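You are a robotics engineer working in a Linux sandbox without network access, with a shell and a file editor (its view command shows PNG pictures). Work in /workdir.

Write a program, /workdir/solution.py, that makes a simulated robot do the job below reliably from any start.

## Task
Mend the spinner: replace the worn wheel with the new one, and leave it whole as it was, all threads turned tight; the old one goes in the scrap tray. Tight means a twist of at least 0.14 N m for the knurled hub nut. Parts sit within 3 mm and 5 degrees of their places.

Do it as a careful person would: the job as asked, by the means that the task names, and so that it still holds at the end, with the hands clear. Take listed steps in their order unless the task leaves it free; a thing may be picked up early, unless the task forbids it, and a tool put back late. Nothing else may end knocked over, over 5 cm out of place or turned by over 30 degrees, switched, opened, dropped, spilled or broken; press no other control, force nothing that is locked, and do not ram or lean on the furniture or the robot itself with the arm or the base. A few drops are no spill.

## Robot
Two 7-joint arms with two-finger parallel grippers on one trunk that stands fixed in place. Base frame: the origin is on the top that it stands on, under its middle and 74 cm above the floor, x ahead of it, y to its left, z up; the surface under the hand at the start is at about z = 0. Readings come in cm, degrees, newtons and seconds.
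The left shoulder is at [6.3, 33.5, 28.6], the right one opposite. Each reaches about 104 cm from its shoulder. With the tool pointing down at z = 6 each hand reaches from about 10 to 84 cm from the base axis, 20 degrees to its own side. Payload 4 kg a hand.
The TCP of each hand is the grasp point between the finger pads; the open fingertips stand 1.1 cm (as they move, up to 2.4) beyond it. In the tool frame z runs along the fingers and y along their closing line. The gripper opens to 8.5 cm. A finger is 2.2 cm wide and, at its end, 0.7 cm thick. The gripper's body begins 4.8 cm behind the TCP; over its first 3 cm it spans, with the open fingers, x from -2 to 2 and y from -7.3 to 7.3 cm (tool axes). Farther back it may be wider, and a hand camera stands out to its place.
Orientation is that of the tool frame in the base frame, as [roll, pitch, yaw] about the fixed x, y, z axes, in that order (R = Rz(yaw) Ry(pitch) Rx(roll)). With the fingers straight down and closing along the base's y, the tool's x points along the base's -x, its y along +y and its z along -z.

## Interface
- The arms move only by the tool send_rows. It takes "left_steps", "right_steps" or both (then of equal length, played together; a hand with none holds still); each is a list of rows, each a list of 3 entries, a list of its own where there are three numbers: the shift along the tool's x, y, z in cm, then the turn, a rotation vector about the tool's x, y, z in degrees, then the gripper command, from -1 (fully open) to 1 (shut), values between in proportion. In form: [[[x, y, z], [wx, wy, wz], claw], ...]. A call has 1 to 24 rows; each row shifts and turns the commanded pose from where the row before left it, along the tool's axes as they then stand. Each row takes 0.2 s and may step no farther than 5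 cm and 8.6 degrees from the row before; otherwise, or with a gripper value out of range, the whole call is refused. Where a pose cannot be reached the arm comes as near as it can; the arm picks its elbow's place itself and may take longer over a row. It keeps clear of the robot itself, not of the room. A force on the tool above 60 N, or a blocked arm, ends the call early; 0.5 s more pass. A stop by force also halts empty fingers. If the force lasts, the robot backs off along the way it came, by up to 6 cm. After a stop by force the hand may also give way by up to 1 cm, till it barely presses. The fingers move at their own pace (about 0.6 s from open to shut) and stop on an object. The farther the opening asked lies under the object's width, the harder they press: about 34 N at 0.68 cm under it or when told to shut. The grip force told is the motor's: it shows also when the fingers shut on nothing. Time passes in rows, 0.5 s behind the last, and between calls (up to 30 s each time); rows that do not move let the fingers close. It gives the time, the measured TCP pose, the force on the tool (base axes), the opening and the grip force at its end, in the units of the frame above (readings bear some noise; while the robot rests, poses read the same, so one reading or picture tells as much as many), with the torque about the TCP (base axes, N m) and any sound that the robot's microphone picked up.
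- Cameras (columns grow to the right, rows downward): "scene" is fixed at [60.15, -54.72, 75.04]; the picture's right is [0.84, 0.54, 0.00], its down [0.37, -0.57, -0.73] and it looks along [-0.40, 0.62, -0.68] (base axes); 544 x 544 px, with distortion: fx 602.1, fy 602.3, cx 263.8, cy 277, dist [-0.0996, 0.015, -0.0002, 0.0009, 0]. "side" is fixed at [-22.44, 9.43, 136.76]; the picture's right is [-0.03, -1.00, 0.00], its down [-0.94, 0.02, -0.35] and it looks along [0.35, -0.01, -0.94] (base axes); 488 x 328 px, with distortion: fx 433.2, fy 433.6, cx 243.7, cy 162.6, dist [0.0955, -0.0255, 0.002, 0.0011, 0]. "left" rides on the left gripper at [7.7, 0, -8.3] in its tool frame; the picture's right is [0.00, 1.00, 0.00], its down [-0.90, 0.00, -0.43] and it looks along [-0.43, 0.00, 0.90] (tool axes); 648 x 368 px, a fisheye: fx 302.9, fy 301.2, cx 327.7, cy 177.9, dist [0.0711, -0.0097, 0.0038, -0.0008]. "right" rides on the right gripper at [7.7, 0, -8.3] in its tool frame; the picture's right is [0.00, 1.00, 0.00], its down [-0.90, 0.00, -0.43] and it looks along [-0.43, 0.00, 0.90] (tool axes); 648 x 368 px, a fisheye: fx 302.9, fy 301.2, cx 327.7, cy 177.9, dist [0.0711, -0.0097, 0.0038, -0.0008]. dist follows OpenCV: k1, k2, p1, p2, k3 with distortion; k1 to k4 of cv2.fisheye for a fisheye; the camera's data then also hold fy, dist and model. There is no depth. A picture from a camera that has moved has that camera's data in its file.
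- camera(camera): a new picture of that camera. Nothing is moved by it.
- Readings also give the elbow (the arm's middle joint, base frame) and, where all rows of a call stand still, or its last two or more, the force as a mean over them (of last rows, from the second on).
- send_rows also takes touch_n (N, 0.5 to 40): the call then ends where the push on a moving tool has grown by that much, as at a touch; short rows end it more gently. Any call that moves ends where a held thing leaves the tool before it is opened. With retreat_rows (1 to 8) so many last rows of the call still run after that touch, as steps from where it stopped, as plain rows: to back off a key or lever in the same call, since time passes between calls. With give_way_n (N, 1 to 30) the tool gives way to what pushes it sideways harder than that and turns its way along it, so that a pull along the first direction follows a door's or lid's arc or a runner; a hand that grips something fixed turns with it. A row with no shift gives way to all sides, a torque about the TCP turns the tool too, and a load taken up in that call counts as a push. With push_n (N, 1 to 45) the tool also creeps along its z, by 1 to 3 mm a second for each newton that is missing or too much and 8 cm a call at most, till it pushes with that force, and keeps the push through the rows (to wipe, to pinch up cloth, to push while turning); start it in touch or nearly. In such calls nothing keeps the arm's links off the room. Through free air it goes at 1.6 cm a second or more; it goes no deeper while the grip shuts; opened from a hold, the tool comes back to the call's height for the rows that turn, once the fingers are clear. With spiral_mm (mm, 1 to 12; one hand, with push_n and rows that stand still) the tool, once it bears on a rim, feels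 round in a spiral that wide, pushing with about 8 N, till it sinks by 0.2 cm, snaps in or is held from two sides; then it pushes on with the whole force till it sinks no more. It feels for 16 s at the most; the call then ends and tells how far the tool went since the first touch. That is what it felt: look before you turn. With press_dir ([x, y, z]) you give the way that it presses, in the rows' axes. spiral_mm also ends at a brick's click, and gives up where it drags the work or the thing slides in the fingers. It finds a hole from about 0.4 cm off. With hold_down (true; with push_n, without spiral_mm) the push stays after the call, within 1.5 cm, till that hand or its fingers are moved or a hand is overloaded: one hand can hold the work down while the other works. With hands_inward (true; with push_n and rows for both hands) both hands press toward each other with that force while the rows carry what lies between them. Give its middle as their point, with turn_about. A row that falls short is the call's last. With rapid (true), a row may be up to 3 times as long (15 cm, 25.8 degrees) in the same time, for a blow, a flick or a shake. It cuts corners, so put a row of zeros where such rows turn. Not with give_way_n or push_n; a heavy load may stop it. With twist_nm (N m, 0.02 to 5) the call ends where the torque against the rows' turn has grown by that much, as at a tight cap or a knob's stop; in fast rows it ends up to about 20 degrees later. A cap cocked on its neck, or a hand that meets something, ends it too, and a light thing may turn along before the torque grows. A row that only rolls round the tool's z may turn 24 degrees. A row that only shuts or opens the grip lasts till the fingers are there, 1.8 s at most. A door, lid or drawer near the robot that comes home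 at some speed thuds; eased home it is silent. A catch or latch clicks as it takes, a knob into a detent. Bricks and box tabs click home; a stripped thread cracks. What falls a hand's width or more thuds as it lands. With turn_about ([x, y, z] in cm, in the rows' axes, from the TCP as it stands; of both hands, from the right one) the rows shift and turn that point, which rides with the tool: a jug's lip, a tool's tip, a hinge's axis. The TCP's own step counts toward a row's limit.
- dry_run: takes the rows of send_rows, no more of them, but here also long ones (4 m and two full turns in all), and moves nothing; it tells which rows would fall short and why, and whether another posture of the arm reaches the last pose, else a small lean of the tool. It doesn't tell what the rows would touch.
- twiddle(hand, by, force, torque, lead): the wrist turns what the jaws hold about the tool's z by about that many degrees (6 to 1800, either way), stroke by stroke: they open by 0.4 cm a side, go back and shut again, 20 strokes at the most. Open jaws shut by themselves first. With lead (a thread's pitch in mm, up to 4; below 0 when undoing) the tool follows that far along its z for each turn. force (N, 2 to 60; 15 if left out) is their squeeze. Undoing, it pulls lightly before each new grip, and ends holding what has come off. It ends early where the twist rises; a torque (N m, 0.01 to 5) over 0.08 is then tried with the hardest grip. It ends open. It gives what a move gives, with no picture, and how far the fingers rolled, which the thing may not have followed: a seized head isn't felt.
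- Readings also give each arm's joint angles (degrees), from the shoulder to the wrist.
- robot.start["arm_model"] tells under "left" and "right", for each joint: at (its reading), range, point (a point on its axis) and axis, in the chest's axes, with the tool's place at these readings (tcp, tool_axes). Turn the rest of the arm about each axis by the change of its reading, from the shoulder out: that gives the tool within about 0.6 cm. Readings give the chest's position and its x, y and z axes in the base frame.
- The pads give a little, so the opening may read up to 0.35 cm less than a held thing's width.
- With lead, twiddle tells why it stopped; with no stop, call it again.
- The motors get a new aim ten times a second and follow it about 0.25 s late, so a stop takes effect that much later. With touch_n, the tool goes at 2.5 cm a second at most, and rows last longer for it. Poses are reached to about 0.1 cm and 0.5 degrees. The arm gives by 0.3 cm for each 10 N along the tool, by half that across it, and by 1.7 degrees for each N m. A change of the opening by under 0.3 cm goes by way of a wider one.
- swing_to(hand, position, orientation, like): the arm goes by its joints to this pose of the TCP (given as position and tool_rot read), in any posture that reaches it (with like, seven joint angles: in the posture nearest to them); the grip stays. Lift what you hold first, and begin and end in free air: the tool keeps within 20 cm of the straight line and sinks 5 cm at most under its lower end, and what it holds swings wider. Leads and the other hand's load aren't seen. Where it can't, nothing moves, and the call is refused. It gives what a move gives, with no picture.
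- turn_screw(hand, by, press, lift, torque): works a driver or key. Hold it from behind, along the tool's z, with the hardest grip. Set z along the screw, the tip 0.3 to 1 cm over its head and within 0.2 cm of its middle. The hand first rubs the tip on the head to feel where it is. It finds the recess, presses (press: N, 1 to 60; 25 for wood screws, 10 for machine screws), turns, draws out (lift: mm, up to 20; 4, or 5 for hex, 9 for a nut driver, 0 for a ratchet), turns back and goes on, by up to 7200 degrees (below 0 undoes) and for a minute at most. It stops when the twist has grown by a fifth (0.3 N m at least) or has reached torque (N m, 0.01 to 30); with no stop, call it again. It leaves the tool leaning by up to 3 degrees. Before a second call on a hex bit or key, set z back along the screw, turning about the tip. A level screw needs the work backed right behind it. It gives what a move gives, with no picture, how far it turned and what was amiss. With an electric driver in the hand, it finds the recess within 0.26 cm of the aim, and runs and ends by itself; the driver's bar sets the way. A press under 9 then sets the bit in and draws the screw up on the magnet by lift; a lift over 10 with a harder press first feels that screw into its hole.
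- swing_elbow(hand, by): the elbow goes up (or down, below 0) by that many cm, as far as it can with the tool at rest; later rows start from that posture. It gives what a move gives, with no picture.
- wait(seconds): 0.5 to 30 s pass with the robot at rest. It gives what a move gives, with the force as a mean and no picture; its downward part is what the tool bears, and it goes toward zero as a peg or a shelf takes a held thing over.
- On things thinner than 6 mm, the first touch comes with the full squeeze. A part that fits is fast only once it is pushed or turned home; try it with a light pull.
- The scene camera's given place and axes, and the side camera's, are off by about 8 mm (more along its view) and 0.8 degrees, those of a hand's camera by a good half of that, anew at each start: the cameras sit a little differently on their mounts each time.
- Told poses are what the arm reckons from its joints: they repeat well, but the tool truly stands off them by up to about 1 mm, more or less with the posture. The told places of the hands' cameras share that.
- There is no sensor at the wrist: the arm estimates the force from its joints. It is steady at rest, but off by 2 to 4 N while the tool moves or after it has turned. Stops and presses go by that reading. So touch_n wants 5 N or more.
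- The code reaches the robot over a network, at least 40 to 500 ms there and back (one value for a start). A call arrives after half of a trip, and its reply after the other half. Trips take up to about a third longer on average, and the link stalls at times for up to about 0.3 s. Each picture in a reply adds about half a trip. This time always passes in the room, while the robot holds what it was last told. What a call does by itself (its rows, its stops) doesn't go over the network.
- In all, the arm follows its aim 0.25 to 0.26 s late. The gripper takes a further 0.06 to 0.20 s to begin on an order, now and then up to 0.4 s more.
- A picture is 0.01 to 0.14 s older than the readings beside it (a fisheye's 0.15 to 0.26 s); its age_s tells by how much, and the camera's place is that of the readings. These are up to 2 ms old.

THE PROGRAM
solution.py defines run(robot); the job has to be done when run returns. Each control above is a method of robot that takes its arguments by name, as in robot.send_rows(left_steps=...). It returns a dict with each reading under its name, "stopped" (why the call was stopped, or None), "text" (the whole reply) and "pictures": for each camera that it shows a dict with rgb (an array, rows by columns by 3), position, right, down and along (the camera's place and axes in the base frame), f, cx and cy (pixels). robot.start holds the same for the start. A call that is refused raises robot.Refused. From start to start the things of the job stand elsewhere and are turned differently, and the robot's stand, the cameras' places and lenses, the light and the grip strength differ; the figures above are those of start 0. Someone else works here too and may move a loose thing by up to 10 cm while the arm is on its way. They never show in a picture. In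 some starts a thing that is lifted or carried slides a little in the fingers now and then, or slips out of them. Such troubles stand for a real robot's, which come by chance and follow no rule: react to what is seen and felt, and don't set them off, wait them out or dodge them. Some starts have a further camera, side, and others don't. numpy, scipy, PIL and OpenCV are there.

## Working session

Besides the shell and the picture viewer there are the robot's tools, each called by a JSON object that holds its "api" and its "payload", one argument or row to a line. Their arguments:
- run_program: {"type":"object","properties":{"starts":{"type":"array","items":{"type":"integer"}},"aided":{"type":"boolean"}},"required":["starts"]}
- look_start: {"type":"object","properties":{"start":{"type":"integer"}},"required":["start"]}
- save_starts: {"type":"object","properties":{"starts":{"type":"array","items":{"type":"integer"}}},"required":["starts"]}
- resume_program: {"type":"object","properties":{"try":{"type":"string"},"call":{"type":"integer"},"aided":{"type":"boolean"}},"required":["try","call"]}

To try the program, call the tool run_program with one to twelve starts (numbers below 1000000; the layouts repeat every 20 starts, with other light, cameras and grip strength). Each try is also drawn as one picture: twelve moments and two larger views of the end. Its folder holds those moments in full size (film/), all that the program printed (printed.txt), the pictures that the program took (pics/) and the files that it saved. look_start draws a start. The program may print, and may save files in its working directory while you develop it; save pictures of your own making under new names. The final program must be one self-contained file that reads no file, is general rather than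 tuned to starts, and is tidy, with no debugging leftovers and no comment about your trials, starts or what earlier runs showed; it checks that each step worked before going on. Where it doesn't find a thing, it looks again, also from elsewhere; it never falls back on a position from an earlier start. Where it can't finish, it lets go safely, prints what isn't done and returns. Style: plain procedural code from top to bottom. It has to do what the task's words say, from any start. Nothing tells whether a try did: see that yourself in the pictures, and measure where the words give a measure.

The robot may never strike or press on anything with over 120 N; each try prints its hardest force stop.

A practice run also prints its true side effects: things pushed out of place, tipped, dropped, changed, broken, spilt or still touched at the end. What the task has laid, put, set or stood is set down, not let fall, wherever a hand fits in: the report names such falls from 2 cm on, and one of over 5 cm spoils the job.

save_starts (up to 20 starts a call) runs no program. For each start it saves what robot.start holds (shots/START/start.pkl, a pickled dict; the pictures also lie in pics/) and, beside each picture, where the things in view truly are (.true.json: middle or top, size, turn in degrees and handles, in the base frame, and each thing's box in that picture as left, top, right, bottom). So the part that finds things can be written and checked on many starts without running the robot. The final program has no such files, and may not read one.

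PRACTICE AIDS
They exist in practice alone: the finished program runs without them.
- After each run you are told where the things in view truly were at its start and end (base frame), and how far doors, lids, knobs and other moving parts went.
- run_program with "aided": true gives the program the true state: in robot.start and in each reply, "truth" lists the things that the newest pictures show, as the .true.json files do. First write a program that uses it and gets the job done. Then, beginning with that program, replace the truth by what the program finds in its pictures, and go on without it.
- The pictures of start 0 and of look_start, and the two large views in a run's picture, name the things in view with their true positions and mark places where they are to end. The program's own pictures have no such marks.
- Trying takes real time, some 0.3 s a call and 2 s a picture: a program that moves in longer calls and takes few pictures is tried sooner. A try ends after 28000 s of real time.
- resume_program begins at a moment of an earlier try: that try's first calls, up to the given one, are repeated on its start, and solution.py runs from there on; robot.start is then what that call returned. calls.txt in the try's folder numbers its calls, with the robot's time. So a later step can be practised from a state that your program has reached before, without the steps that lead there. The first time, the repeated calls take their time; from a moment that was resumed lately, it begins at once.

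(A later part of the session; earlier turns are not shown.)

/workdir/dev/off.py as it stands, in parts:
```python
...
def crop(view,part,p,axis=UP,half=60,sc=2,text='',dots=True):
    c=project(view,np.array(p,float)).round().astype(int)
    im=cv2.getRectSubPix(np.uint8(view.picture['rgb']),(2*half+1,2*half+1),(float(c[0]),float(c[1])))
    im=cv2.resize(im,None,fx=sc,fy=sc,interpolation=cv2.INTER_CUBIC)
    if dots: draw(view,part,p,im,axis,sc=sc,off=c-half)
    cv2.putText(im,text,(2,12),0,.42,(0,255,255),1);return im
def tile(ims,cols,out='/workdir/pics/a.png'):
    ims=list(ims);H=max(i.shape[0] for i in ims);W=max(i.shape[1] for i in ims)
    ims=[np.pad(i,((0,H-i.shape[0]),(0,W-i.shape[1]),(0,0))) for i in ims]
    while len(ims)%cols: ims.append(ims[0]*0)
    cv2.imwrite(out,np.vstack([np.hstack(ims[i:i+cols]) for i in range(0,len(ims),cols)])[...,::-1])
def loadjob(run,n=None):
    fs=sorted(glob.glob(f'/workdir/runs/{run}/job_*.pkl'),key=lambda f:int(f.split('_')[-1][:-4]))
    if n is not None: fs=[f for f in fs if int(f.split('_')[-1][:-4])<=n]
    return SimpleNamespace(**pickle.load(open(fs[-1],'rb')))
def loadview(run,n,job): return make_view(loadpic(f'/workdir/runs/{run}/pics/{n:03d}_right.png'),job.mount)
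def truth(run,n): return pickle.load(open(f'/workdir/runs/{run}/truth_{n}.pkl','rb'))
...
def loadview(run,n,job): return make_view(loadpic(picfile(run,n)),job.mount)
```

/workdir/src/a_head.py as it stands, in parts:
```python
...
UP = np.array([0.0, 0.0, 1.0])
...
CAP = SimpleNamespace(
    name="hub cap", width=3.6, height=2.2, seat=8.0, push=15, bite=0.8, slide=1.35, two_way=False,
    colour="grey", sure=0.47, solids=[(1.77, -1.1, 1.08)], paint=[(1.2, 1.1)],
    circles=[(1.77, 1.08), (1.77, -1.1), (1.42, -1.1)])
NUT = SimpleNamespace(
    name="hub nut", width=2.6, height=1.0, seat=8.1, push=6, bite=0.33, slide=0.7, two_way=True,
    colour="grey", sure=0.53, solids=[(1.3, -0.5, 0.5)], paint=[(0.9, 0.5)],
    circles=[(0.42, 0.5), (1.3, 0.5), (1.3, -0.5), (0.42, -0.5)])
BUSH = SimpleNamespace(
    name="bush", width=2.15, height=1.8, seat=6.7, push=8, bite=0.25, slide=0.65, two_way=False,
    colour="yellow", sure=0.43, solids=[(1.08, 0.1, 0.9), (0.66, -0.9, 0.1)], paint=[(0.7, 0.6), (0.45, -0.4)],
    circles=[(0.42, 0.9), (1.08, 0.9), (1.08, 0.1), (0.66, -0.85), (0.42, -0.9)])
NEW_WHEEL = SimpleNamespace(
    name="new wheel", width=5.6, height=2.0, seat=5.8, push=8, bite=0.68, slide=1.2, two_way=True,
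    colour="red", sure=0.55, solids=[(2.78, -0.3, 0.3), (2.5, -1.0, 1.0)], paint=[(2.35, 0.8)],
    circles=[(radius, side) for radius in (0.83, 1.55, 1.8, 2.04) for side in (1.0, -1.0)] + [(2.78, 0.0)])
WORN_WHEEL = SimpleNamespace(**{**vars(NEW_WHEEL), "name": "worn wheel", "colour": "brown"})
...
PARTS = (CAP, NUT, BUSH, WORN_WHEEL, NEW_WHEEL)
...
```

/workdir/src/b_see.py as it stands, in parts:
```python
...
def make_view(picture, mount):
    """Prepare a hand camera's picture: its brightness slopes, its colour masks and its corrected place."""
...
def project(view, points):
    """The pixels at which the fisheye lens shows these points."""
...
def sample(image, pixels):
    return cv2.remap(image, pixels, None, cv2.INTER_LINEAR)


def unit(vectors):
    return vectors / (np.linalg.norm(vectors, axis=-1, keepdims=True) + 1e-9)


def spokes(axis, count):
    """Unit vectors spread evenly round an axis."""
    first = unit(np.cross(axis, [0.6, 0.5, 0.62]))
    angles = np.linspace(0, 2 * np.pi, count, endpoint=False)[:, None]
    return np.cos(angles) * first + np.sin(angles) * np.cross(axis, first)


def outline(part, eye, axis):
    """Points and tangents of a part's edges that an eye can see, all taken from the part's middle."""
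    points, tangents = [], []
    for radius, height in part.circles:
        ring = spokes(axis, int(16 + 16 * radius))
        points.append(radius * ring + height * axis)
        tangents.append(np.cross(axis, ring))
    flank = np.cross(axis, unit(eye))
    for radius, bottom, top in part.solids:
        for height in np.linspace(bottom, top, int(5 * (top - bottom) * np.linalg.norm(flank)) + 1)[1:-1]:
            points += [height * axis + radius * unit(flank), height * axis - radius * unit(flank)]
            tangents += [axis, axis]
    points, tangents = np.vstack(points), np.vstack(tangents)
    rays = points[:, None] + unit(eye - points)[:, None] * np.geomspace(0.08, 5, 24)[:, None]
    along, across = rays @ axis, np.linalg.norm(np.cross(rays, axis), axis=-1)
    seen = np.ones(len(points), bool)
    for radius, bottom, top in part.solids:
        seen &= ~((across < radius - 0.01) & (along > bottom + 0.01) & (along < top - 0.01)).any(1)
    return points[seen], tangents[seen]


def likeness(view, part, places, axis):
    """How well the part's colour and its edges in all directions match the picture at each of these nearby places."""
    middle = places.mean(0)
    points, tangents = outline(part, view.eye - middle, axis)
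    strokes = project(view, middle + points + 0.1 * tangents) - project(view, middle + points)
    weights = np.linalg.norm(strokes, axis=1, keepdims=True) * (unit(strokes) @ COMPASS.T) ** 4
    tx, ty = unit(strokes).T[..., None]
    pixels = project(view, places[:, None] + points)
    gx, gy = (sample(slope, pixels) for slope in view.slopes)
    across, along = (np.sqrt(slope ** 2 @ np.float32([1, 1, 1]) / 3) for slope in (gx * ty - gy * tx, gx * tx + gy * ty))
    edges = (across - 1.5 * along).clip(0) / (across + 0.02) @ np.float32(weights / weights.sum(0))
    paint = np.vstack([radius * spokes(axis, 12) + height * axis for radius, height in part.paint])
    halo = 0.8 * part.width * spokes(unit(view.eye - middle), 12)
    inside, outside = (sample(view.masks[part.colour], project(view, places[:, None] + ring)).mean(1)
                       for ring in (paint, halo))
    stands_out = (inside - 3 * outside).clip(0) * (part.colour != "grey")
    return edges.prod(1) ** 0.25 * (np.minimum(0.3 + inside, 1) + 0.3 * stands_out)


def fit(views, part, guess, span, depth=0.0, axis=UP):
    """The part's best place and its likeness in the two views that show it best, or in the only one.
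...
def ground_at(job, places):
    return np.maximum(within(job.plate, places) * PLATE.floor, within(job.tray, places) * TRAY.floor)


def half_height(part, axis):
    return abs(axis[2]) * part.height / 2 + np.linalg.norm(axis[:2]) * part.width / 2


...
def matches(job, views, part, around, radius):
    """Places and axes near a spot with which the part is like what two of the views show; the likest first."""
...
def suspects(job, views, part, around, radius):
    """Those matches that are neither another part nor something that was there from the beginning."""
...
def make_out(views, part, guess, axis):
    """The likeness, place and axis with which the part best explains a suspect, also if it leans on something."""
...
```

View /workdir/runs/021_start14/film.png

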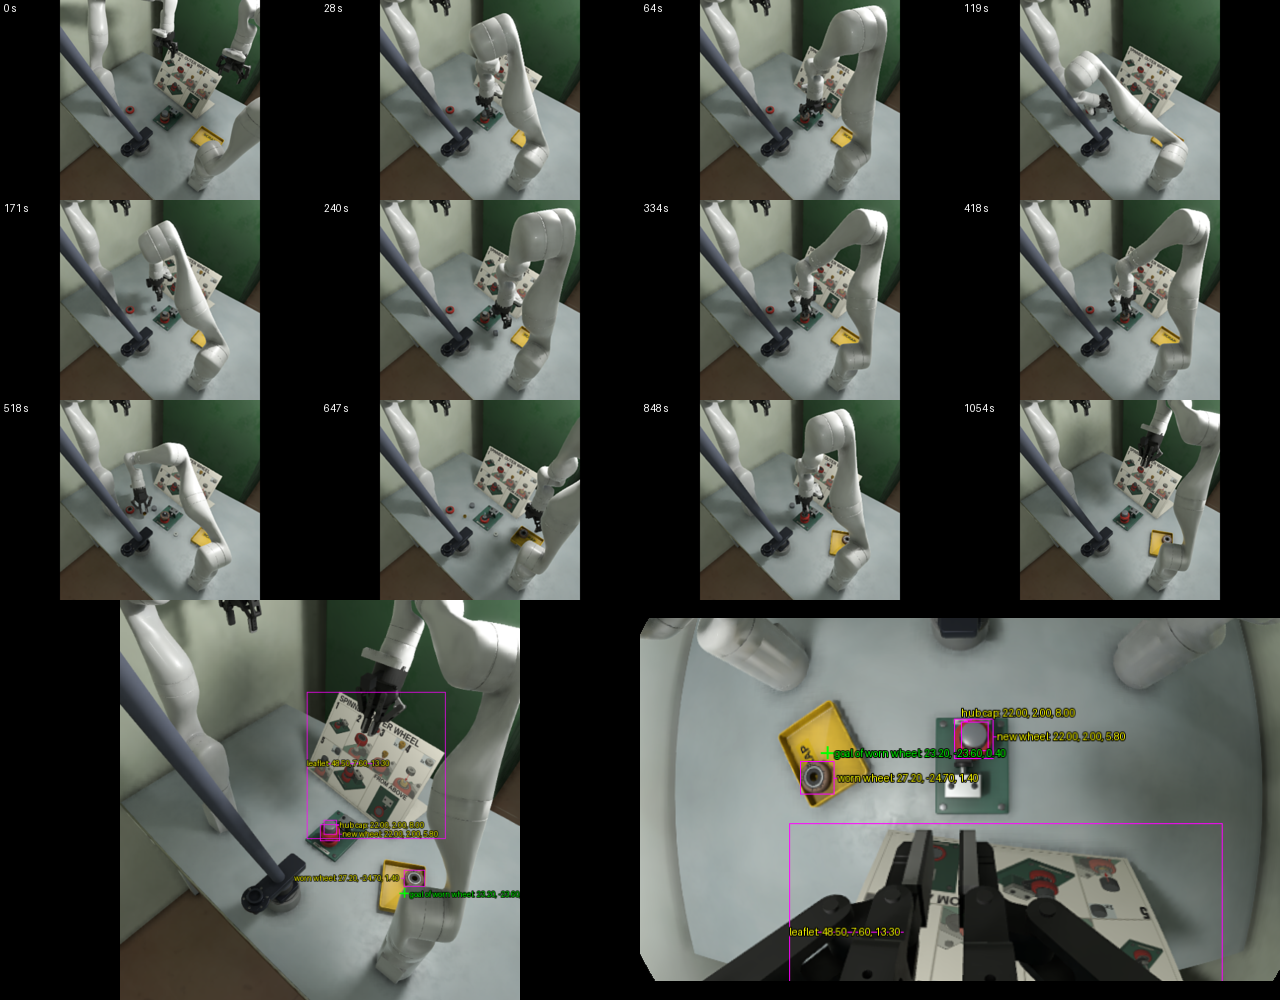

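```bash
cd /workdir && dev/lg 021_start23 155 190 bush | cut -c1-200; dev/lg 021_start23 315 338 bush | cut -c1-200; echo; dev/lg 021_start13 213 243 cap | cut -c1-200; grep -B3 REFUSED runs/021_start17/log.txt | cut -c1-150
```

```text
#155 cam bush [26.7,18.9,0.9] y21 t67
>look_round bush [26.67 18.79 0.5] 10 
choose [24.94 19.79 14 -30 0 0]
#157 rows16 [25.01 19.79 13.91 -30.1 -0.2 0.1] Fz-0.6 w 8.47
#158 cam bush [26.7,18.9,0.9] y21 t67
choose [27.67 20.53 14 -120 0 0]
#160 rows17 [27.7 20.48 13.92 -120 -0.3 0] Fz-0.1 w 8.47
#161 cam bush [26.7,18.9,0.9] y21 t67
choose [28.41 17.79 14 -210 0 0]
#163 rows17 [28.39 17.78 13.97 -210.1 0.2 0.2] Fz-1.2 w 8.47
#164 cam bush [26.7,18.9,0.9] y21 t67
<look_round = (0.623 [26.68 18.81 1.18] [-0.86 0.32 0.4])
>take bush 0 
choose [26.71 18.8 3.23 -200.72 -15 0]
#166 rows9 [26.79 18.8 6.89 -200.8 -15 -0.2] Fz-1.1 w 3.31
#167 cam bush [26.7,18.9,0.9] y21 t67
fit [-0.86 0.32 0.4] = ([26.82 18.82 1.18] 0.486) err [0.12 -0.08 0.28]
#168 rows4 [26.8 18.81 6.92 -200.8 -15 -0.3] Fz-1.7 w 3.31
#169 rows10 T [26.87 18.84 4.51 -200.8 -15 -0.3] Fz2.3 w 3.31 TOUCH
#170 rows4 T [26.83 18.87 4.51 -200.8 -15.2 -0.3] Fz1.3 w 3.31 TOUCH
#171 rows5 [26.73 18.73 6.9 -200.8 -14.7 0.1] Fz-1.0 w 3.31
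>take bush 0 
choose [26.85 18.81 3.23 -20.72 15 0]
#173 rows24 [26.87 18.85 13.98 -28.4 13.5 -0] Fz0.2 w 3.31
#174 rows6 [26.87 18.78 6.88 -20.7 15.1 -0.4] Fz0.0 w 3.31
#175 cam bush [26.7,18.9,0.9] y21 t67
fit [-0.86 0.32 0.4] = ([26.73 18.81 1.18] 0.730) err [0.03 -0.09 0.28]
#176 rows4 [26.79 18.87 6.92 -20.6 14.9 0.1] Fz-0.2 w 3.31
#177 rows10 T [26.82 18.84 4.5 -20.6 14.9 0.1] Fz0.6 w 3.31 TOUCH
#178 rows4 T [26.85 18.87 4.5 -20.5 14.9 0.2] Fz0.9 w 3.31 TOUCH
#179 rows5 [26.86 18.72 6.96 -20.7 15 -0.2] Fz-0.2 w 3.31
>take bush 0 
choose [26.3 18.98 3.3 -200.72 0 0]
#181 rows24 [26.34 18.94 13.92 -192.9 0.7 0.1] Fz0.2 w 3.31
#182 rows6 [26.27 18.89 6.91 -200.8 -0.2 0.1] Fz0.0 w 3.31
#183 cam bush [26.7,18.9,0.9] y21 t67
fit [-0.86 0.32 0.4] = ([26.74 18.81 1.18] 0.523) err [0.04 -0.09 0.28]
#184 rows4 [26.34 18.98 6.95 -200.8 -0.2 0.1] Fz-0.8 w 3.31
#185 rows10 T [26.32 19.03 4.32 -200.8 -0.2 0] Fz1.3 w 3.31 TOUCH
#186 rows3 T [26.33 19.08 4.32 -200.8 -0.1 0] Fz-0.3 w 3.31 TOUCH
#187 rows5 [26.3 18.88 6.93 -200.8 0.3 0.1] Fz-0.8 w 3.31
>take bush 0 
choose [26.32 18.98 3.3 -20.72 0 0]
#189 rows24 [26.3 18.84 13.99 -28.4 -0.1 0.1] Fz0.0 w 3.31
#190 rows6 [26.26 18.86 7 -20.8 -0.2 0.1] Fz-0.6 w 3.31
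#315 rows5 [26.66 18.79 7.01 -200.7 -15 0.1] Fz0.1 w 3.31
>take bush 0 
choose [26.85 18.8 3.23 -20.72 15 0]
#317 rows24 [26.94 18.78 14.01 -28.5 13.8 0.1] Fz1.0 w 3.31
#318 rows6 [26.88 18.81 6.87 -20.9 15.1 0] Fz0.6 w 3.31
#319 cam bush [26.7,18.9,0.9] y21 t67
fit [-0.86 0.32 0.4] = ([26.74 18.79 1.18] 0.764) err [0.04 -0.11 0.28]
#320 rows4 [26.8 18.72 6.93 -20.9 15.1 0.1] Fz0.6 w 3.31
#321 rows10 T [26.83 18.75 3.78 -20.9 15.1 0.1] Fz1.5 w 3.31 TOUCH
#322 rows2 T [26.81 18.77 3.77 -20.9 15.1 0.1] Fz0.7 w 3.31 TOUCH
#323 rows6 [26.86 18.78 6.98 -20.9 15.1 0.1] Fz-0.3 w 3.31
>take bush 0 
choose [26.31 18.95 3.3 -200.72 0 0]
#325 rows24 [26.32 18.94 13.99 -192.9 0.4 0.2] Fz-1.4 w 3.31
#326 rows6 [26.38 18.89 7 -200.5 0.1 0] Fz0.0 w 3.31
#327 cam bush [26.7,18.9,0.9] y21 t67
fit [-0.86 0.32 0.4] = ([26.72 18.82 1.18] 0.562) err [0.02 -0.08 0.28]
#328 rows4 [26.29 18.94 7.02 -200.4 0.1 0] Fz-0.4 w 3.31
#329 rows10 T [26.28 19.01 3.62 -200.5 0.1 0] Fz-0.3 w 3.31 TOUCH
#330 rows1 T [26.31 19.06 3.6 -200.5 0.1 -0.3] Fz4.4 w 3.31
#331 rows1 [26.25 18.99 3.38 -200.5 -0.1 0.1] Fz1.8 w 2.21
>park bush 
choose [25.7 13.35 2.89 -195 23.65 0]
#333 rows10 [25.7 13.3 5.93 -194.8 23.3 0.2] Fz0.4 w 2.21
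#334 rows5 T [25.69 13.24 3.57 -194.9 23.3 0.2] Fz0.1 w 2.21
#335 rows11 T [25.7 13.35 3.13 -194.8 23.3 0.2] Fz-0.3 w 2.21 TOUCH
#336 rows8 T [25.7 13.36 3.13 -194.8 23.3 0.2] Fz0.3 w 2.21 TOUCH
#337 cam bush [27.0,13.1,1.1] y79 t91
INHAND let_go brass axle bush [-0.09 -0.09 0.19] tilt 91
#338 rows1 [25.7 13.37 3.12 -194.9 23.3 0.1] Fz-0.2 w 3.4

choose [33.73 -20.9 14 -210 0 0]
#214 rows17 [33.76 -20.9 14.03 -210.2 0.2 -0.2] Fz0.6 w 8.51
#215 cam cap [4.9,-27.7,1.8] y-89 t86
<look_round = (0 [32 -19.9] [0 0 1])
>take hub cap 0 
#216 dry_run9 SHORT right hand would fall short: row 8,9 (row 8: joint 4 at its end (1 is at the shoulder); short by 1.7 cm and 0.0 degrees; no clear posture reaches the
  (9 short)
#225 rows4 [33.7 -20.89 30.03 -210.1 0.3 -0.4] Fz-2.1 w 4.83
#226 swing_to {'hand': 'right'} [33.43 -0.04 38.23 0.1 24.8 0] Fz0.1 w 4.83
#227 rows1 [33.43 -0.04 38.22 0.1 24.9 0] Fz0.0 w 0.0
#228 cam cap [4.9,-27.7,1.8] y-89 t86
>take hub cap 0 
#229 dry_run8 SHORT right hand would fall short: row 6,7,8 (row 6: the arm would meet the robot's body; short by 1.3 cm and 3.0 degrees; no clear posture reaches the la
  (9 short)
#238 swing_to {'hand': 'right'} [33.43 -0.04 38.22 0.1 24.9 0] Fz0.4 w 0.0
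#239 rows1 [33.43 -0.04 38.22 0.1 24.9 0] Fz0.4 w 0.0
#240 cam cap [4.9,-27.7,1.8] y-89 t87
>take hub cap 0 
#241 dry_run8 SHORT right hand would fall short: row 6,7,8 (row 6: the arm would meet the robot's body; short by 1.3 cm and 3.0 degrees; no clear posture reaches the la
    #39 swing_to {'hand': 'right'} t101 [33.44  0.04 38.19 -0.2  24.8  -0.1 ] F [-3.5, 1.3, 8.2] Tz -0.05 w 8.48 g 0 j7 132.5 ez 65  
    #40 rows1  t103 [33.43  0.05 38.19 -0.2  24.8  -0.1 ] F [-2.9, 2.3, 8.0] Tz 0.03 w 0.0 g 32 j7 132.5 ez 65  
    #41 camera {'camera': 'right'} new [26.0, 14.7, 1.0] y-32 t0 | nut [27.0, 2.0, 8.1] y-90 t0 | cap [15.8, 16.7, 1.1] y-37 t0 | worn [27.0, 2.0, 5.8
    #42 swing_to REFUSED it found no way there; nothing moved
```

```bash
cd /workdir && cat > dev/rounds.py <<'E'
# every look_round of some runs: (run, call, part, spot, radius, camera calls, truth)
import re
NAMES={'hub cap':('hub cap',CAP),'hub nut':('knurled hub nut',NUT),'bush':('brass axle bush',BUSH),'new wheel':('new wheel',NEW_WHEEL),'worn wheel':('worn wheel',WORN_WHEEL)}
def rounds(pat):
    for d in sorted(glob.glob(f'/workdir/runs/{pat}*')):
        run=d.split('/')[-1];cur=None
        for l in open(d+'/log.txt'):
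            m=re.match(r'\s*>look_round (.*?) \[(.*?)\] (\d+) \[call (\d+)\]',l)
            if m: cur=SimpleNamespace(run=run,name=m.group(1),part=NAMES[m.group(1)][1],spot=np.array(m.group(2).split(),float),radius=int(m.group(3)),call=int(m.group(4)),cams=[])
            c=re.match(r'\s*#(\d+) camera',l)
            if c and cur: cur.cams.append(int(c.group(1)))
            if '<look_round' in l and cur:
                T=[truth(run,n).get(NAMES[cur.name][0]) for n in cur.cams];T=[t for t in T if t]
                cur.true=T[-1] if T else None;cur.seen=len(T)
                yield cur;cur=None
def load(r):
    job=loadjob(r.run,r.call)
    job.first_views=[make_view(q,job.mount) for q in pickle.load(open(f'/workdir/runs/{r.run}/first.pkl','rb'))]
    return job,[loadview(r.run,n,job) for n in r.cams]
E
cat > dev/t32.py <<'E'
exec(open('/workdir/dev/off.py').read());exec(open('/workdir/dev/rounds.py').read())
ims=[];seen={}
for r in list(rounds('021'))+list(rounds('019')):
    if r.part is not NUT or not r.true or not 60<r.true['tilt']<120: continue
    c=np.array(r.true['centre'],float);d=np.linalg.norm(c[:2]-r.spot[:2])
    key=(r.run,round(c[0]),d<3)
    if d>14 or key in seen: continue
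    seen[key]=1
    job=loadjob(r.run,r.call);views=[loadview(r.run,n,job) for n in r.cams]
    best=max(((fit(views,NUT,c,.3,.3,a),a) for a in spokes(UP,48)[:24]),key=lambda o:o[0][1])
    (p,s),a=best
    print(r.run,r.call,r.true['yaw'],r.true['tilt'],'d %.1f'%d,p-c,a,'%.2f'%s,[round(float(likeness(v,NUT,p[None],a)[0]),2) for v in views])
    for v in views: ims.append(crop(v,NUT,p,a,half=32,sc=4,text=f'{r.run[-2:]} {r.call}'))
tile(ims,6)
E
python dev/t32.py
```

```text
021_start10 197 -88.0 90 d 5.2 [-0.06 -0.02  0.23] [-1.   -0.04  0.  ] 0.38 [0.4, 0.36, 0.28]
021_start10 220 -88.0 90 d 0.2 [-0.01 -0.02  0.16] [-1.   -0.04  0.  ] 0.38 [0.37, 0.38, 0.32]
021_start12 376 -36.0 90 d 0.1 [-0.24  0.23 -0.3 ] [-0.58 -0.82  0.  ] 0.39 [0.33, 0.18, 0.44]
021_start25 87 171.0 90 d 6.7 [ 0.08 -0.11  0.02] [-0.09 -1.    0.  ] 0.49 [0.36, 0.48, 0.5]
021_start25 110 171.0 90 d 1.0 [ 0.13 -0.03  0.11] [-0.09 -1.    0.  ] 0.43 [0.28, 0.5, 0.36]
021_start25 270 -153.0 90 d 0.6 [ 0.01 -0.05  0.11] [ 0.42 -0.91  0.  ] 0.40 [0.39, 0.36, 0.4]
021_start25 332 -153.0 90 d 12.2 [ 0.02 -0.07  0.07] [ 0.42 -0.91  0.  ] 0.48 [0.44, 0.31, 0.53]
```

View /workdir/pics/a.png

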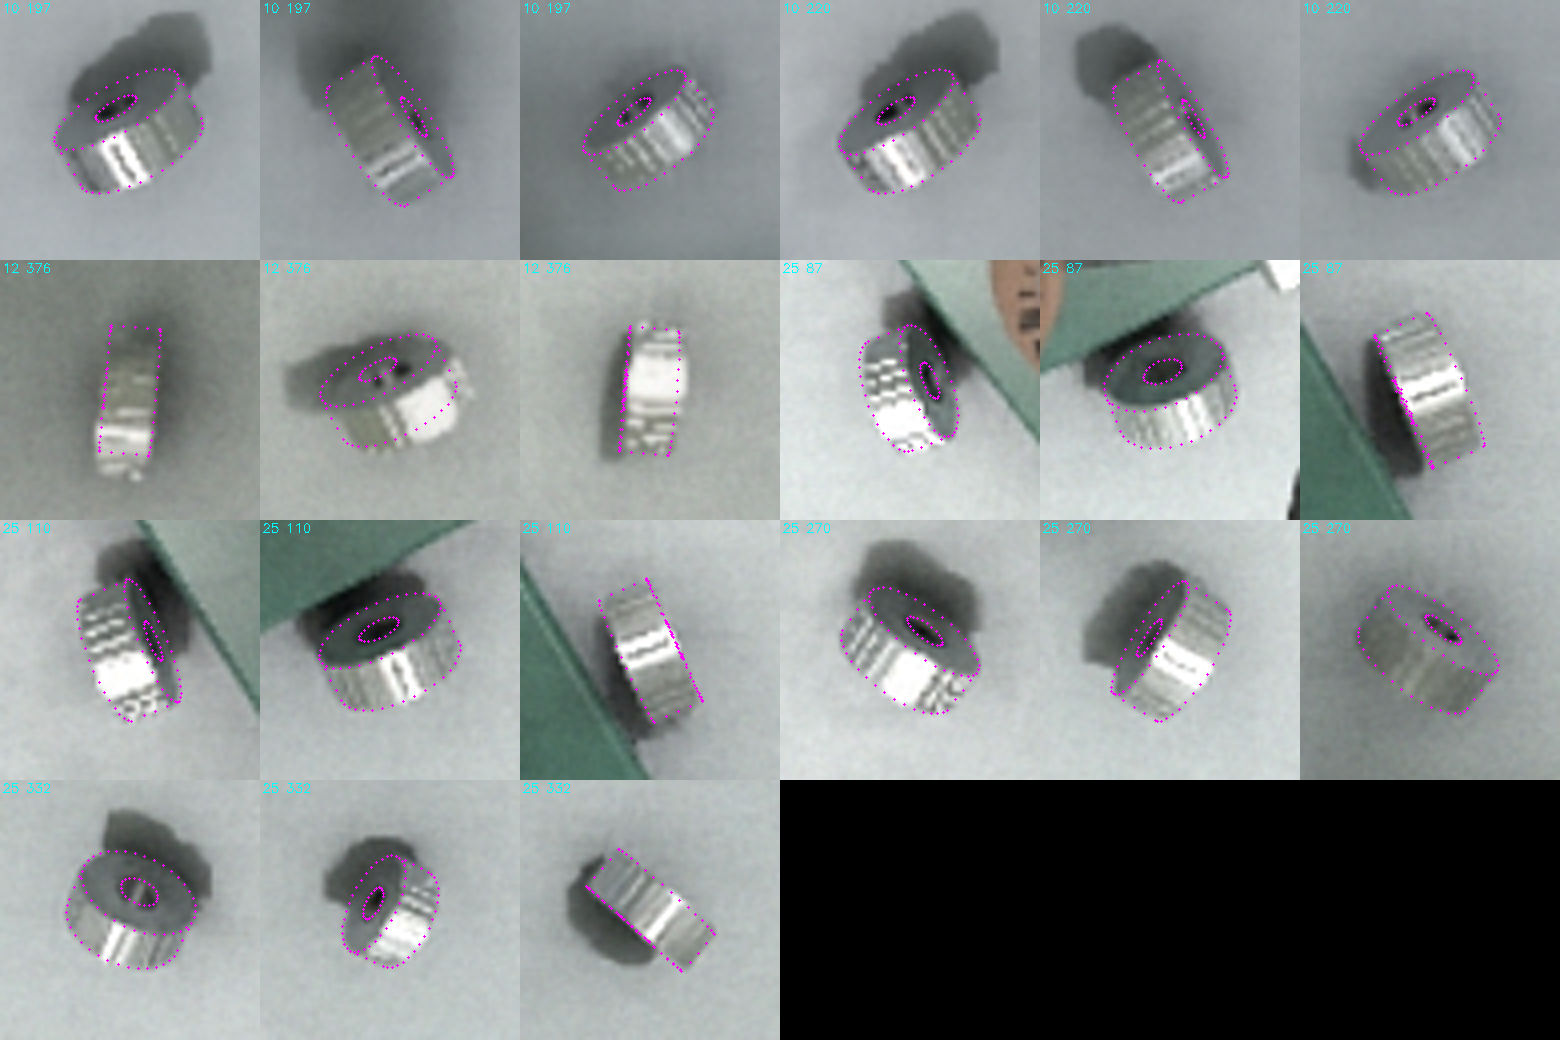

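```bash
cd /workdir && cat > dev/t33.py <<'E'
exec(open('/workdir/dev/off.py').read());exec(open('/workdir/dev/rounds.py').read())
from multiprocessing import Pool
def calm(v,part,p,k):
    if not hasattr(v,'busy'):
        st=np.sqrt(sum(s**2 for s in v.slopes).mean(-1));v.busy=cv2.blur(np.float32(st>max(0.028,4*np.median(st))),(3,3))
    halo=k*part.width*spokes(unit(v.eye-p),24)
    return float(sample(v.busy,project(v,p[None,None]+halo)).mean())
def one(r):
    cv2.setNumThreads(1)
    r.part=NAMES[r.name][1]
    job,views=load(r);out=[]
    for s in suspects(job,views,r.part,r.spot,r.radius):
        sc,p,a=make_out(views,r.part,*s)
        ok=bool(r.true) and np.linalg.norm(p-r.true['centre'])<1.0
        dz=p[2]-ground_at(job,p)-half_height(r.part,a)
        out.append((r.run,r.call,r.name,ok,round(float(sc),2),p.round(1),a.round(2),round(float(dz),2),round(float(np.linalg.norm(job.table-p[:2],axis=1).min()),1),
           np.array([np.mean([calm(v,r.part,p,k) for v in views]) for k in (.8,1.1,1.5)]),np.array([likeness(v,r.part,p[None],a)[0] for v in views]),round(float(fit(job.first_views,r.part,p,.2,.3,a)[1]),2)))
    if r.true and r.seen>1 and np.linalg.norm(r.spot[:2]-r.true['centre'][:2])<min(r.radius,12) and not any(o[3] for o in out): out.append((r.run,r.call,r.name,'MISS',r.true['centre'],r.true['tilt']))
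    return out
R=[];seen=set()
for r in list(rounds('021'))+list(rounds('019')):
    key=(r.run,r.name,*np.round(r.spot[:2]/3),*(np.round(r.true['centre']) if r.true else ()))
    if r.part in(CAP,NUT) and key not in seen and len(r.cams)==3: seen.add(key);R.append(r)
print(len(R))
with Pool(2) as P: res=sum(P.map(one,R,1),[])
pickle.dump(res,open('/tmp/res33.pkl','wb'))
E
time timeout 570 python dev/t33.py
```

```text
91
real	9m30.016s
user	0m0.616s
sys	0m0.074s
```

```bash
cd /workdir && pkill -f t33; python - <<'E'
s=open('dev/t33.py').read()
s=s.replace("with Pool(2) as P: res=sum(P.map(one,R,1),[])\npickle.dump(res,open('/tmp/res33.pkl','wb'))","""res=[];k=int(sys.argv[1])
for r in R[k::2]:
    t=time.time()
    try: res+=one(r)
    except Exception as e: print('ERR',r.run,r.call,e)
    print(r.run,r.call,r.radius,round(time.time()-t),flush=True);pickle.dump(res,open(f'/tmp/res33_{k}.pkl','wb'))""")
open('dev/t33.py','w').write(s)
E
export OMP_NUM_THREADS=1 OPENBLAS_NUM_THREADS=1; (timeout 550 python dev/t33.py 0 > /tmp/o0 2>&1 & timeout 550 python dev/t33.py 1 > /tmp/o1 2>&1; wait); tail -n 8 /tmp/o0; wc -l /tmp/o0 /tmp/o1
```

```text
021_start25 322 10 4
021_start25 342 10 1
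019_start12 50 10 3
019_start12 78 10 11
019_start13 50 10 16
019_start13 69 10 3
019_start13 98 10 2
019_start13 169 10 1
  43 /tmp/o0
  38 /tmp/o1
  81 total
```

```bash
cd /workdir && cat > dev/t34.py <<'E'
import pickle,numpy as np
np.set_printoptions(precision=2,suppress=True,linewidth=200)
res=sum((pickle.load(open(f'/tmp/res33_{k}.pkl','rb')) for k in (0,1)),[])
for o in res:
    if o[3]=='MISS': print(*o)
res=[o for o in res if o[3]!='MISS']
for o in sorted(res,key=lambda o:(o[2],o[3],o[4])):
    if o[3] or (o[4]>.36 and o[8]<2.1 and abs(o[7])<1.1): print(o[0][:3]+o[0][-2:],o[1],o[2][4:],'T' if o[3] else 'f',o[4],o[5],'az%.1f'%o[6][2],*o[7:])
E
python dev/t34.py; sort -k4 -n /tmp/o0 /tmp/o1 | tail -5
```

```text
021_start12 376 hub nut MISS [10.4, 18.9, 1.3] 90
021_start13 110 hub cap MISS [5.0, -27.7, 1.8] 87
021_start25 270 hub nut MISS [22.4, 0.7, 1.3] 90
021_start25 322 hub nut MISS [22.4, 0.7, 1.3] 90
02114 76 cap f 0.37 [26.2  3.8  2.4] az-0.1 -0.23 0.3 [0.4  0.48 0.26] [0.25 0.   0.49] 0.25
02114 52 cap f 0.37 [18.5 -0.5  1.8] az-0.0 -0.84 0.7 [0.53 0.43 0.33] [0.43 0.02 0.3 ] 0.3
02110 85 cap f 0.38 [24.2 12.5  1.8] az-0.2 -0.97 0.5 [0.39 0.3  0.33] [0.39 0.37 0.12] 0.17
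01912 78 cap f 0.41 [32.4  6.2  1.6] az-0.1 -1.04 0.5 [0.24 0.17 0.2 ] [0.06 0.41 0.41] 0.21
02113 120 cap f 0.5 [ 47.4 -12.9   1.9] az0.1 -0.03 0.4 [0.32 0.29 0.25] [0.48 0.51 0.19] 0.13
01912 50 cap T 0.36 [ 8.8 28.1  2. ] az0.0 0.16 2.4 [0.15 0.11 0.04] [0.3  0.33 0.4 ] 0.06
02114 52 cap T 0.52 [24.3 12.8  1.9] az-0.0 0.12 0.3 [0.12 0.14 0.12] [0.59 0.44 0.45] 0.06
02114 76 cap T 0.53 [18.9 -8.9  1.9] az0.1 -0.0 0.2 [0.09 0.03 0.05] [0.63 0.36 0.43] 0.04
02115 48 cap T 0.57 [23.6 -4.3  1.9] az0.0 0.12 0.5 [0.12 0.01 0.06] [0.61 0.53 0.44] 0.03
02114 419 cap T 0.58 [25.6 15.8  1.1] az1.0 0.04 0.4 [0.09 0.   0.  ] [0.54 0.41 0.62] 0.04
02114 100 cap T 0.58 [24.  12.9  1.1] az1.0 -0.04 0.1 [0.12 0.1  0.16] [0.47 0.55 0.61] 0.07
02117 51 cap T 0.58 [15.7 16.7  1.2] az1.0 0.11 0.4 [0.12 0.   0.01] [0.57 0.55 0.59] 0.03
02110 85 cap T 0.59 [17.2 12.   1.1] az1.0 0.0 0.2 [0.12 0.04 0.14] [0.6  0.54 0.57] 0.06
02110 61 cap T 0.6 [22.9 -4.   1.8] az0.1 -0.03 0.1 [0.12 0.   0.07] [0.66 0.53 0.43] 0.04
02114 28 cap T 0.62 [26.5 -6.6  1.3] az-1.0 0.14 0.6 [0.18 0.06 0.12] [0.65 0.58 0.41] 0.07
02115 72 cap T 0.62 [24.1 -3.9  1. ] az1.0 -0.19 0.1 [0.03 0.01 0.05] [0.61 0.63 0.54] 0.03
02110 37 cap T 0.66 [23.3 20.2  1.2] az-1.0 0.07 0.4 [0.13 0.   0.03] [0.6  0.66 0.67] 0.1
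02115 26 cap T 0.69 [20.1 -9.7  1.9] az0.0 0.04 0.4 [0.08 0.   0.06] [0.64 0.71 0.68] 0.02
02110 28 cap T 0.71 [23.3 20.3  1.3] az-1.0 0.09 0.4 [0.1  0.01 0.03] [0.71 0.7  0.63] 0.1
02110 229 nut f 0.37 [38.2 12.1  2.2] az0.1 0.11 0.2 [0.14 0.1  0.17] [0.09 0.38 0.36] 0.12
02110 651 nut f 0.37 [32.6  3.3  2.8] az0.0 0.69 0.5 [0.46 0.36 0.37] [0.52 0.22 0.07] 0.23
02112 334 nut f 0.37 [32.   8.   1.7] az0.1 -0.43 0.1 [0.17 0.14 0.12] [0.35 0.39 0.05] 0.22
02125 87 nut f 0.37 [2.2 8.1 1. ] az0.0 -0.34 0.9 [0.23 0.19 0.15] [0.   0.16 0.58] 0.15
02110 220 nut f 0.38 [16.6 13.7  1.3] az0.5 -0.09 0.5 [0.23 0.16 0.03] [0.4  0.36 0.1 ] 0.04
02125 312 nut f 0.41 [32.8 13.9  1.3] az0.0 -0.86 0.2 [0.38 0.33 0.38] [0.36 0.08 0.46] 0.28
02110 844 nut f 0.42 [23.5  9.9  1.8] az0.3 -0.36 0.5 [0.48 0.43 0.49] [0.13 0.49 0.35] 0.33
02125 129 nut f 0.42 [32.8 14.   1.2] az-0.0 -0.91 0.2 [0.36 0.31 0.38] [0.35 0.07 0.49] 0.28
02115 141 nut f 0.44 [24.1 12.3  1.3] az0.1 -0.82 0.3 [0.43 0.43 0.34] [0.53 0.34 0.1 ] 0.18
02110 387 nut f 0.47 [38.5  3.3  2.4] az0.1 0.25 0.6 [0.21 0.19 0.17] [0.04 0.45 0.49] 0.21
02110 285 nut f 0.48 [38.3  2.7  1.7] az0.1 -0.49 0.4 [0.16 0.18 0.19] [0.05 0.44 0.52] 0.19
02110 300 nut f 0.49 [38.4  3.3  2.1] az0.1 -0.05 0.5 [0.18 0.23 0.17] [0.06 0.47 0.51] 0.23
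02125 227 nut f 0.49 [38.4  7.9  2.7] az0.1 0.55 0.4 [0.19 0.17 0.2 ] [0.07 0.47 0.51] 0.16
02112 334 nut T 0.35 [10.5 18.8  1.7] az0.1 0.31 0.5 [0.08 0.   0.03] [0.   0.5  0.21] 0.05
02110 844 nut T 0.39 [22.9 20.   1.6] az0.2 0.27 0.1 [0.07 0.   0.  ] [0.35 0.43 0.18] 0.05
02112 284 nut T 0.39 [10.4 19.   1.5] az0.0 0.18 0.4 [0.02 0.   0.  ] [0.01 0.37 0.41] 0.05
02110 1068 nut T 0.4 [23.1 20.   1.2] az-0.1 -0.1 0.1 [0.02 0.   0.01] [0.   0.43 0.36] 0.07
02110 220 nut T 0.4 [22.9 20.   1.6] az0.2 0.27 0.1 [0.08 0.   0.  ] [0.34 0.46 0.21] 0.06
02110 197 nut T 0.43 [22.9 20.   1.7] az0.2 0.3 0.1 [0.06 0.   0.  ] [0.39 0.47 0.22] 0.06
02125 110 nut T 0.48 [29.7  4.7  1.5] az-0.1 0.17 0.4 [0.12 0.04 0.11] [0.21 0.5  0.45] 0.08
02125 129 nut T 0.49 [29.4  5.1  0.4] az0.5 -0.93 0.4 [0.32 0.25 0.28] [0.49 0.5  0.28] 0.13
02125 175 nut T 0.49 [29.7  4.5  1.3] az0.0 -0.05 0.6 [0.16 0.21 0.19] [0.38 0.49 0.49] 0.1
02125 87 nut T 0.51 [29.7  4.6  1.4] az0.0 0.09 0.5 [0.12 0.16 0.17] [0.35 0.5  0.52] 0.1
02110 174 nut T 0.56 [23.3 14.1  1. ] az1.0 0.17 0.3 [0.4  0.24 0.2 ] [0.5  0.62 0.35] 0.07
02123 94 nut T 0.63 [ 15.2 -18.8   0.7] az1.0 0.15 0.3 [0.04 0.   0.  ] [0.54 0.62 0.65] 0.03
02123 85 nut T 0.64 [ 15.3 -18.8   0.8] az1.0 0.32 0.3 [0.01 0.   0.01] [0.66 0.61 0.6 ] 0.02
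02115 141 nut T 0.69 [27.4 11.2  1.7] az1.0 0.15 0.4 [0.5  0.45 0.45] [0.67 0.71 0.38] 0.1
02115 162 nut T 0.7 [24.5 15.7  0.6] az1.0 -0.17 0.6 [0.22 0.28 0.34] [0.75 0.65 0.48] 0.08
02110 151 nut T 0.73 [24.9 16.9  0.6] az1.0 -0.14 0.1 [0.11 0.03 0.2 ] [0.76 0.69 0.51] 0.07
02117 131 nut T 0.73 [30.4 12.   0.7] az1.0 0.02 0.4 [0.14 0.2  0.37] [0.74 0.71 0.55] 0.04
021_start10 28 22 31
021_start13 68 22 33
019_start12 27 22 35
021_start14 52 22 38
021_start14 100 22 41
```

```bash
cd /workdir && cat > dev/t35.py <<'E'
exec(open('/workdir/dev/off.py').read());exec(open('/workdir/dev/rounds.py').read())
for r in rounds('021'):
    if (r.run,r.call) in (('021_start12',376),('021_start25',270),('021_start25',322),('021_start13',110)):
        job,views=load(r);c=np.array(r.true['centre'])
        M=[(p,a) for p,a in matches(job,views,r.part,r.spot,r.radius)]
        print(r.run,r.call,len(M),[i for i,(p,a) in enumerate(M) if np.linalg.norm(p-c)<2])
        for p,a in M:
            if np.linalg.norm(p-c)<2:
                q,s=fit(views,r.part,p,.5,.6,a);print('  ',p-c,a,q-c,'%.2f'%s,[round(float(fit(views,o,q,.8,1)[1]),2) for o in PARTS])
E
python dev/t35.py
```

```text
021_start12 376 3 [0, 1, 2]
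   [ 0.35 -0.33 -0.  ] [-0.46 -0.89  0.  ] [0.25 0.01 0.6 ] 0.27 [0.19, 0.24, 0.08, 0.05, 0.05]
   [ 0.18 -0.16 -0.  ] [-0.77 -0.64  0.  ] [-0.35  0.19 -0.77] 0.29 [0.21, 0.24, 0.08, 0.05, 0.05]
   [-0.15  0.17 -0.8 ] [0. 0. 1.] [-0.34 -0.1  -1.07] 0.25 [0.21, 0.25, 0.08, 0.05, 0.05]
021_start13 110 21 [0, 1, 2, 3, 4, 5, 6, 7, 8, 9, 10, 11, 12, 13, 14, 15, 16, 17, 18, 19, 20]
   [-0.41  0.73 -0.  ] [-0.09 -1.    0.  ] [-0.47  0.64 -0.51] 0.37 [0.31, 0.26, 0.07, 0.06, 0.06]
   [-0.41  0.57 -0.  ] [0.09 1.   0.  ] [-0.45  0.62 -0.4 ] 0.36 [0.31, 0.25, 0.07, 0.06, 0.06]
   [-0.41  0.4  -0.  ] [0.09 1.   0.  ] [-0.43  0.64 -0.4 ] 0.36 [0.31, 0.25, 0.07, 0.06, 0.06]
   [-0.41 -0.09 -0.  ] [ 1.   -0.09 -0.  ] [-0.27 -0.08 -0.  ] 0.33 [0.31, 0.23, 0.07, 0.06, 0.06]
   [-0.25  0.4  -0.  ] [-0.09 -1.    0.  ] [-0.45  0.65 -0.47] 0.37 [0.31, 0.26, 0.07, 0.06, 0.06]
   [-0.58 -0.26 -0.  ] [-1.    0.09  0.  ] [-0.34 -0.12 -0.11] 0.33 [0.31, 0.24, 0.07, 0.06, 0.06]
   [-0.41  0.4  -0.  ] [-0.3   0.95  0.  ] [-0.43  0.35 -0.51] 0.31 [0.31, 0.26, 0.07, 0.06, 0.06]
   [-0.41  0.4  -0.  ] [ 0.3  -0.95  0.  ] [-0.38  0.39 -0.34] 0.31 [0.31, 0.25, 0.07, 0.06, 0.06]
   [-0.41 -0.09 -0.7 ] [0. 0. 1.] [-0.4   0.15 -0.45] 0.31 [0.31, 0.25, 0.07, 0.06, 0.06]
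   [-0.08  0.07 -0.  ] [-0.95 -0.3   0.  ] [-0.03  0.13 -0.21] 0.29 [0.31, 0.24, 0.07, 0.06, 0.06]
   [-0.41  0.57 -0.  ] [ 0.3  -0.95  0.  ] [-0.38  0.38 -0.34] 0.31 [0.31, 0.25, 0.07, 0.06, 0.06]
   [-0.41  0.57 -0.  ] [-0.3   0.95  0.  ] [-0.4   0.38 -0.4 ] 0.31 [0.31, 0.25, 0.07, 0.06, 0.06]
   [-0.41  0.73 -0.  ] [-0.95 -0.3   0.  ] [-0.04  0.13 -0.25] 0.29 [0.31, 0.23, 0.07, 0.06, 0.06]
   [-0.08 -0.09 -0.  ] [ 0.95  0.3  -0.  ] [ 0.    0.14 -0.21] 0.29 [0.31, 0.24, 0.07, 0.06, 0.06]
   [-1.74  0.57 -0.  ] [0.09 1.   0.  ] [-0.66  0.62 -0.7 ] 0.35 [0.31, 0.26, 0.07, 0.06, 0.06]
   [-0.58  0.73 -0.  ] [ 0.95  0.3  -0.  ] [-0.    0.13 -0.21] 0.29 [0.31, 0.24, 0.07, 0.06, 0.06]
   [-0.41  0.4  -0.  ] [ 1.   -0.09 -0.  ] [-0.27 -0.08  0.  ] 0.33 [0.31, 0.23, 0.07, 0.06, 0.06]
   [-0.41  0.4  -0.  ] [-1.    0.09  0.  ] [-0.34 -0.1  -0.09] 0.33 [0.31, 0.24, 0.07, 0.06, 0.06]
   [-0.41  0.4  -0.7 ] [0. 0. 1.] [-0.4   0.15 -0.45] 0.31 [0.31, 0.25, 0.07, 0.06, 0.06]
   [-1.74  0.57 -0.  ] [-0.09 -1.    0.  ] [-0.64  0.61 -0.68] 0.37 [0.31, 0.26, 0.07, 0.06, 0.06]
   [-0.58  0.07 -0.7 ] [-0. -0. -1.] [-0.5   0.21 -0.5 ] 0.26 [0.31, 0.25, 0.07, 0.06, 0.06]
021_start25 270 44 [3, 4, 18, 24, 28, 29]
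   [-0.66  0.41 -0.  ] [-0.64  0.77  0.  ] [-0.65  0.39 -0.7 ] 0.35 [0.24, 0.3, 0.09, 0.06, 0.06]
   [-0.35  0.72 -0.  ] [ 0.3  -0.95  0.  ] [-0.39  0.58 -0.7 ] 0.34 [0.24, 0.3, 0.09, 0.06, 0.06]
   [ 0.1 -0.2 -0. ] [-0.64  0.77  0.  ] [ 0.02 -0.05  0.27] 0.30 [0.22, 0.26, 0.07, 0.05, 0.05]
   [-0.2   0.11 -0.8 ] [0. 0. 1.] [-0.09  0.03 -1.32] 0.29 [0.24, 0.3, 0.09, 0.06, 0.06]
   [-0.35  0.26 -0.8 ] [0. 0. 1.] [-0.09  0.02 -1.34] 0.28 [0.24, 0.3, 0.09, 0.06, 0.06]
   [-0.2  -0.05 -0.  ] [ 0.3  -0.95  0.  ] [0.1  0.02 0.21] 0.30 [0.22, 0.28, 0.07, 0.05, 0.05]
021_start25 322 8 [0, 1, 2, 3, 4, 5, 7]
   [-0.38  0.82 -0.  ] [ 0.3  -0.95  0.  ] [-0.35  0.47 -0.69] 0.34 [0.24, 0.31, 0.09, 0.06, 0.06]
   [-0.54  0.67 -0.  ] [-0.64  0.77  0.  ] [-0.58  0.52 -0.69] 0.35 [0.24, 0.31, 0.09, 0.06, 0.06]
   [-0.23 -0.09 -0.8 ] [0. 0. 1.] [-0.15 -0.06 -1.43] 0.31 [0.25, 0.31, 0.09, 0.06, 0.06]
   [-0.23  0.21 -0.8 ] [0. 0. 1.] [-0.2  -0.03 -1.33] 0.31 [0.25, 0.31, 0.09, 0.06, 0.06]
   [ 0.07 -0.25 -0.  ] [-0.64  0.77  0.  ] [ 0.05 -0.14  0.04] 0.29 [0.21, 0.31, 0.08, 0.05, 0.05]
   [-0.08 -0.4  -0.  ] [ 0.3  -0.95  0.  ] [ 0.03 -0.15  0.04] 0.30 [0.22, 0.31, 0.08, 0.05, 0.05]
   [-0.08  0.82 -0.  ] [-0.09 -1.    0.  ] [-0.02  0.84 -0.46] 0.25 [0.24, 0.31, 0.09, 0.06, 0.06]
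```

```bash
cd /workdir && cat > dev/t36.py <<'E'
exec(open('/workdir/dev/off.py').read());exec(open('/workdir/dev/rounds.py').read())
import inspect
src=open('/workdir/src/b_see.py').read()
src=src[src.index('def outline'):src.index('def likeness')].replace("    flank = np","""    for height in part.knurls:
        points.append(part.width / 2 * spokes(axis, 40) + height * axis)
        tangents.append(np.tile(axis, (40, 1)))
    flank = np""")
exec(src)
res=sum((pickle.load(open(f'/tmp/res33_{k}.pkl','rb')) for k in (0,1)),[])
R={(r.run,r.call):r for r in rounds('021')}
rows=[]
for o in res:
    if o[2]!='hub nut' or (o[0],o[1]) not in R: continue
    r=R[o[0],o[1]]
    if o[3]=='MISS' or o[3]:
        p=np.array(r.true['centre'],float);y=np.radians(r.true['yaw']);a=np.array([np.sin(y),-np.cos(y),0]) if r.true['tilt']==90 else unit(o[6])
    elif o[4]>.36 and o[8]<2.1 and abs(o[7])<1.1: p,a=o[5],unit(o[6])
    else: continue
    job=loadjob(r.run,r.call);views=[loadview(r.run,n,job) for n in r.cams]
    out=[]
    for kn in ((),(0,),(-.2,.2)):
        NUT.knurls=kn
        cands=[a]
        if o[3] and r.true['tilt']==90: cands=spokes(UP,48)[:24]
        (q,s),b=max(((fit(views,NUT,p,.5 if len(cands)==1 else .2,.3,b),b) for b in cands),key=lambda o:o[0][1])
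        q,s=fit(views,NUT,p,.7,.8,b)
        out.append(f'{s:.2f} {np.mean([likeness(v,NUT,q[None],b)[0] for v in views]):.2f} e{np.linalg.norm(q-p):.1f}')
    print(r.run[-2:],r.call,'T' if o[3] else 'f',r.true['tilt'] if o[3] else '',' | '.join(out),flush=True)
E
python dev/t36.py | sort -k3,4
```

```text
10 151 T 0 0.73 0.66 e0.2 | 0.69 0.61 e0.2 | 0.67 0.58 e0.2
17 131 T 0 0.72 0.66 e0.3 | 0.68 0.62 e0.3 | 0.66 0.58 e0.3
23 85 T 0 0.64 0.62 e0.4 | 0.56 0.55 e0.3 | 0.51 0.49 e0.3
23 94 T 0 0.63 0.60 e0.2 | 0.55 0.53 e0.2 | 0.50 0.49 e0.3
10 174 T 153 0.56 0.49 e0.0 | 0.54 0.47 e0.0 | 0.52 0.45 e0.0
15 141 T 180 0.69 0.59 e0.2 | 0.65 0.54 e0.2 | 0.63 0.52 e0.2
15 162 T 180 0.70 0.62 e0.2 | 0.66 0.57 e0.1 | 0.62 0.54 e0.2
10 1068 T 90 0.38 0.26 e0.4 | 0.37 0.25 e0.1 | 0.31 0.21 e0.3
10 197 T 90 0.38 0.35 e0.2 | 0.38 0.33 e0.3 | 0.37 0.32 e0.3
10 220 T 90 0.38 0.36 e0.2 | 0.35 0.34 e0.2 | 0.38 0.35 e0.0
10 844 T 90 0.36 0.35 e0.1 | 0.37 0.35 e0.1 | 0.37 0.34 e0.1
12 284 T 90 0.39 0.26 e0.2 | 0.36 0.24 e0.3 | 0.37 0.25 e0.2
12 334 T 90 0.32 0.21 e0.3 | 0.29 0.19 e0.3 | 0.29 0.19 e0.4
12 376 T 90 0.40 0.36 e0.5 | 0.37 0.30 e1.0 | 0.37 0.33 e0.5
25 110 T 90 0.43 0.38 e0.2 | 0.39 0.36 e0.2 | 0.39 0.37 e0.2
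25 129 T 90 0.48 0.45 e0.2 | 0.46 0.43 e0.2 | 0.45 0.41 e0.2
25 175 T 90 0.47 0.45 e0.2 | 0.44 0.41 e0.2 | 0.40 0.38 e0.2
25 270 T 90 0.40 0.39 e0.1 | 0.41 0.34 e1.2 | 0.35 0.34 e0.2
25 322 T 90 0.38 0.34 e0.2 | 0.38 0.29 e1.2 | 0.35 0.32 e0.2
25 87 T 90 0.49 0.45 e0.1 | 0.45 0.42 e0.1 | 0.44 0.40 e0.1
10 651 f  0.37 0.27 e0.5 | 0.29 0.22 e0.5 | 0.26 0.20 e0.5
12 334 f  0.37 0.27 e0.1 | 0.28 0.20 e0.2 | 0.25 0.18 e0.0
25 87 f  0.37 0.25 e0.1 | 0.31 0.21 e0.5 | 0.27 0.18 e0.2
10 220 f  0.38 0.29 e0.0 | 0.32 0.25 e0.4 | 0.31 0.23 e0.1
10 229 f  0.38 0.30 e0.6 | 0.35 0.25 e0.2 | 0.33 0.24 e0.2
25 312 f  0.41 0.30 e0.1 | 0.34 0.25 e0.1 | 0.32 0.24 e0.2
25 129 f  0.42 0.31 e0.1 | 0.35 0.25 e0.1 | 0.34 0.25 e0.2
10 844 f  0.44 0.34 e0.9 | 0.37 0.29 e1.2 | 0.34 0.27 e1.2
15 141 f  0.44 0.33 e0.0 | 0.34 0.27 e0.2 | 0.33 0.28 e0.8
10 387 f  0.47 0.34 e0.7 | 0.39 0.27 e0.4 | 0.34 0.24 e0.8
10 285 f  0.48 0.36 e0.6 | 0.38 0.28 e0.4 | 0.35 0.25 e0.4
10 300 f  0.49 0.34 e0.6 | 0.40 0.28 e0.3 | 0.36 0.25 e0.5
25 227 f  0.49 0.35 e0.6 | 0.39 0.28 e0.9 | 0.35 0.25 e0.9
```

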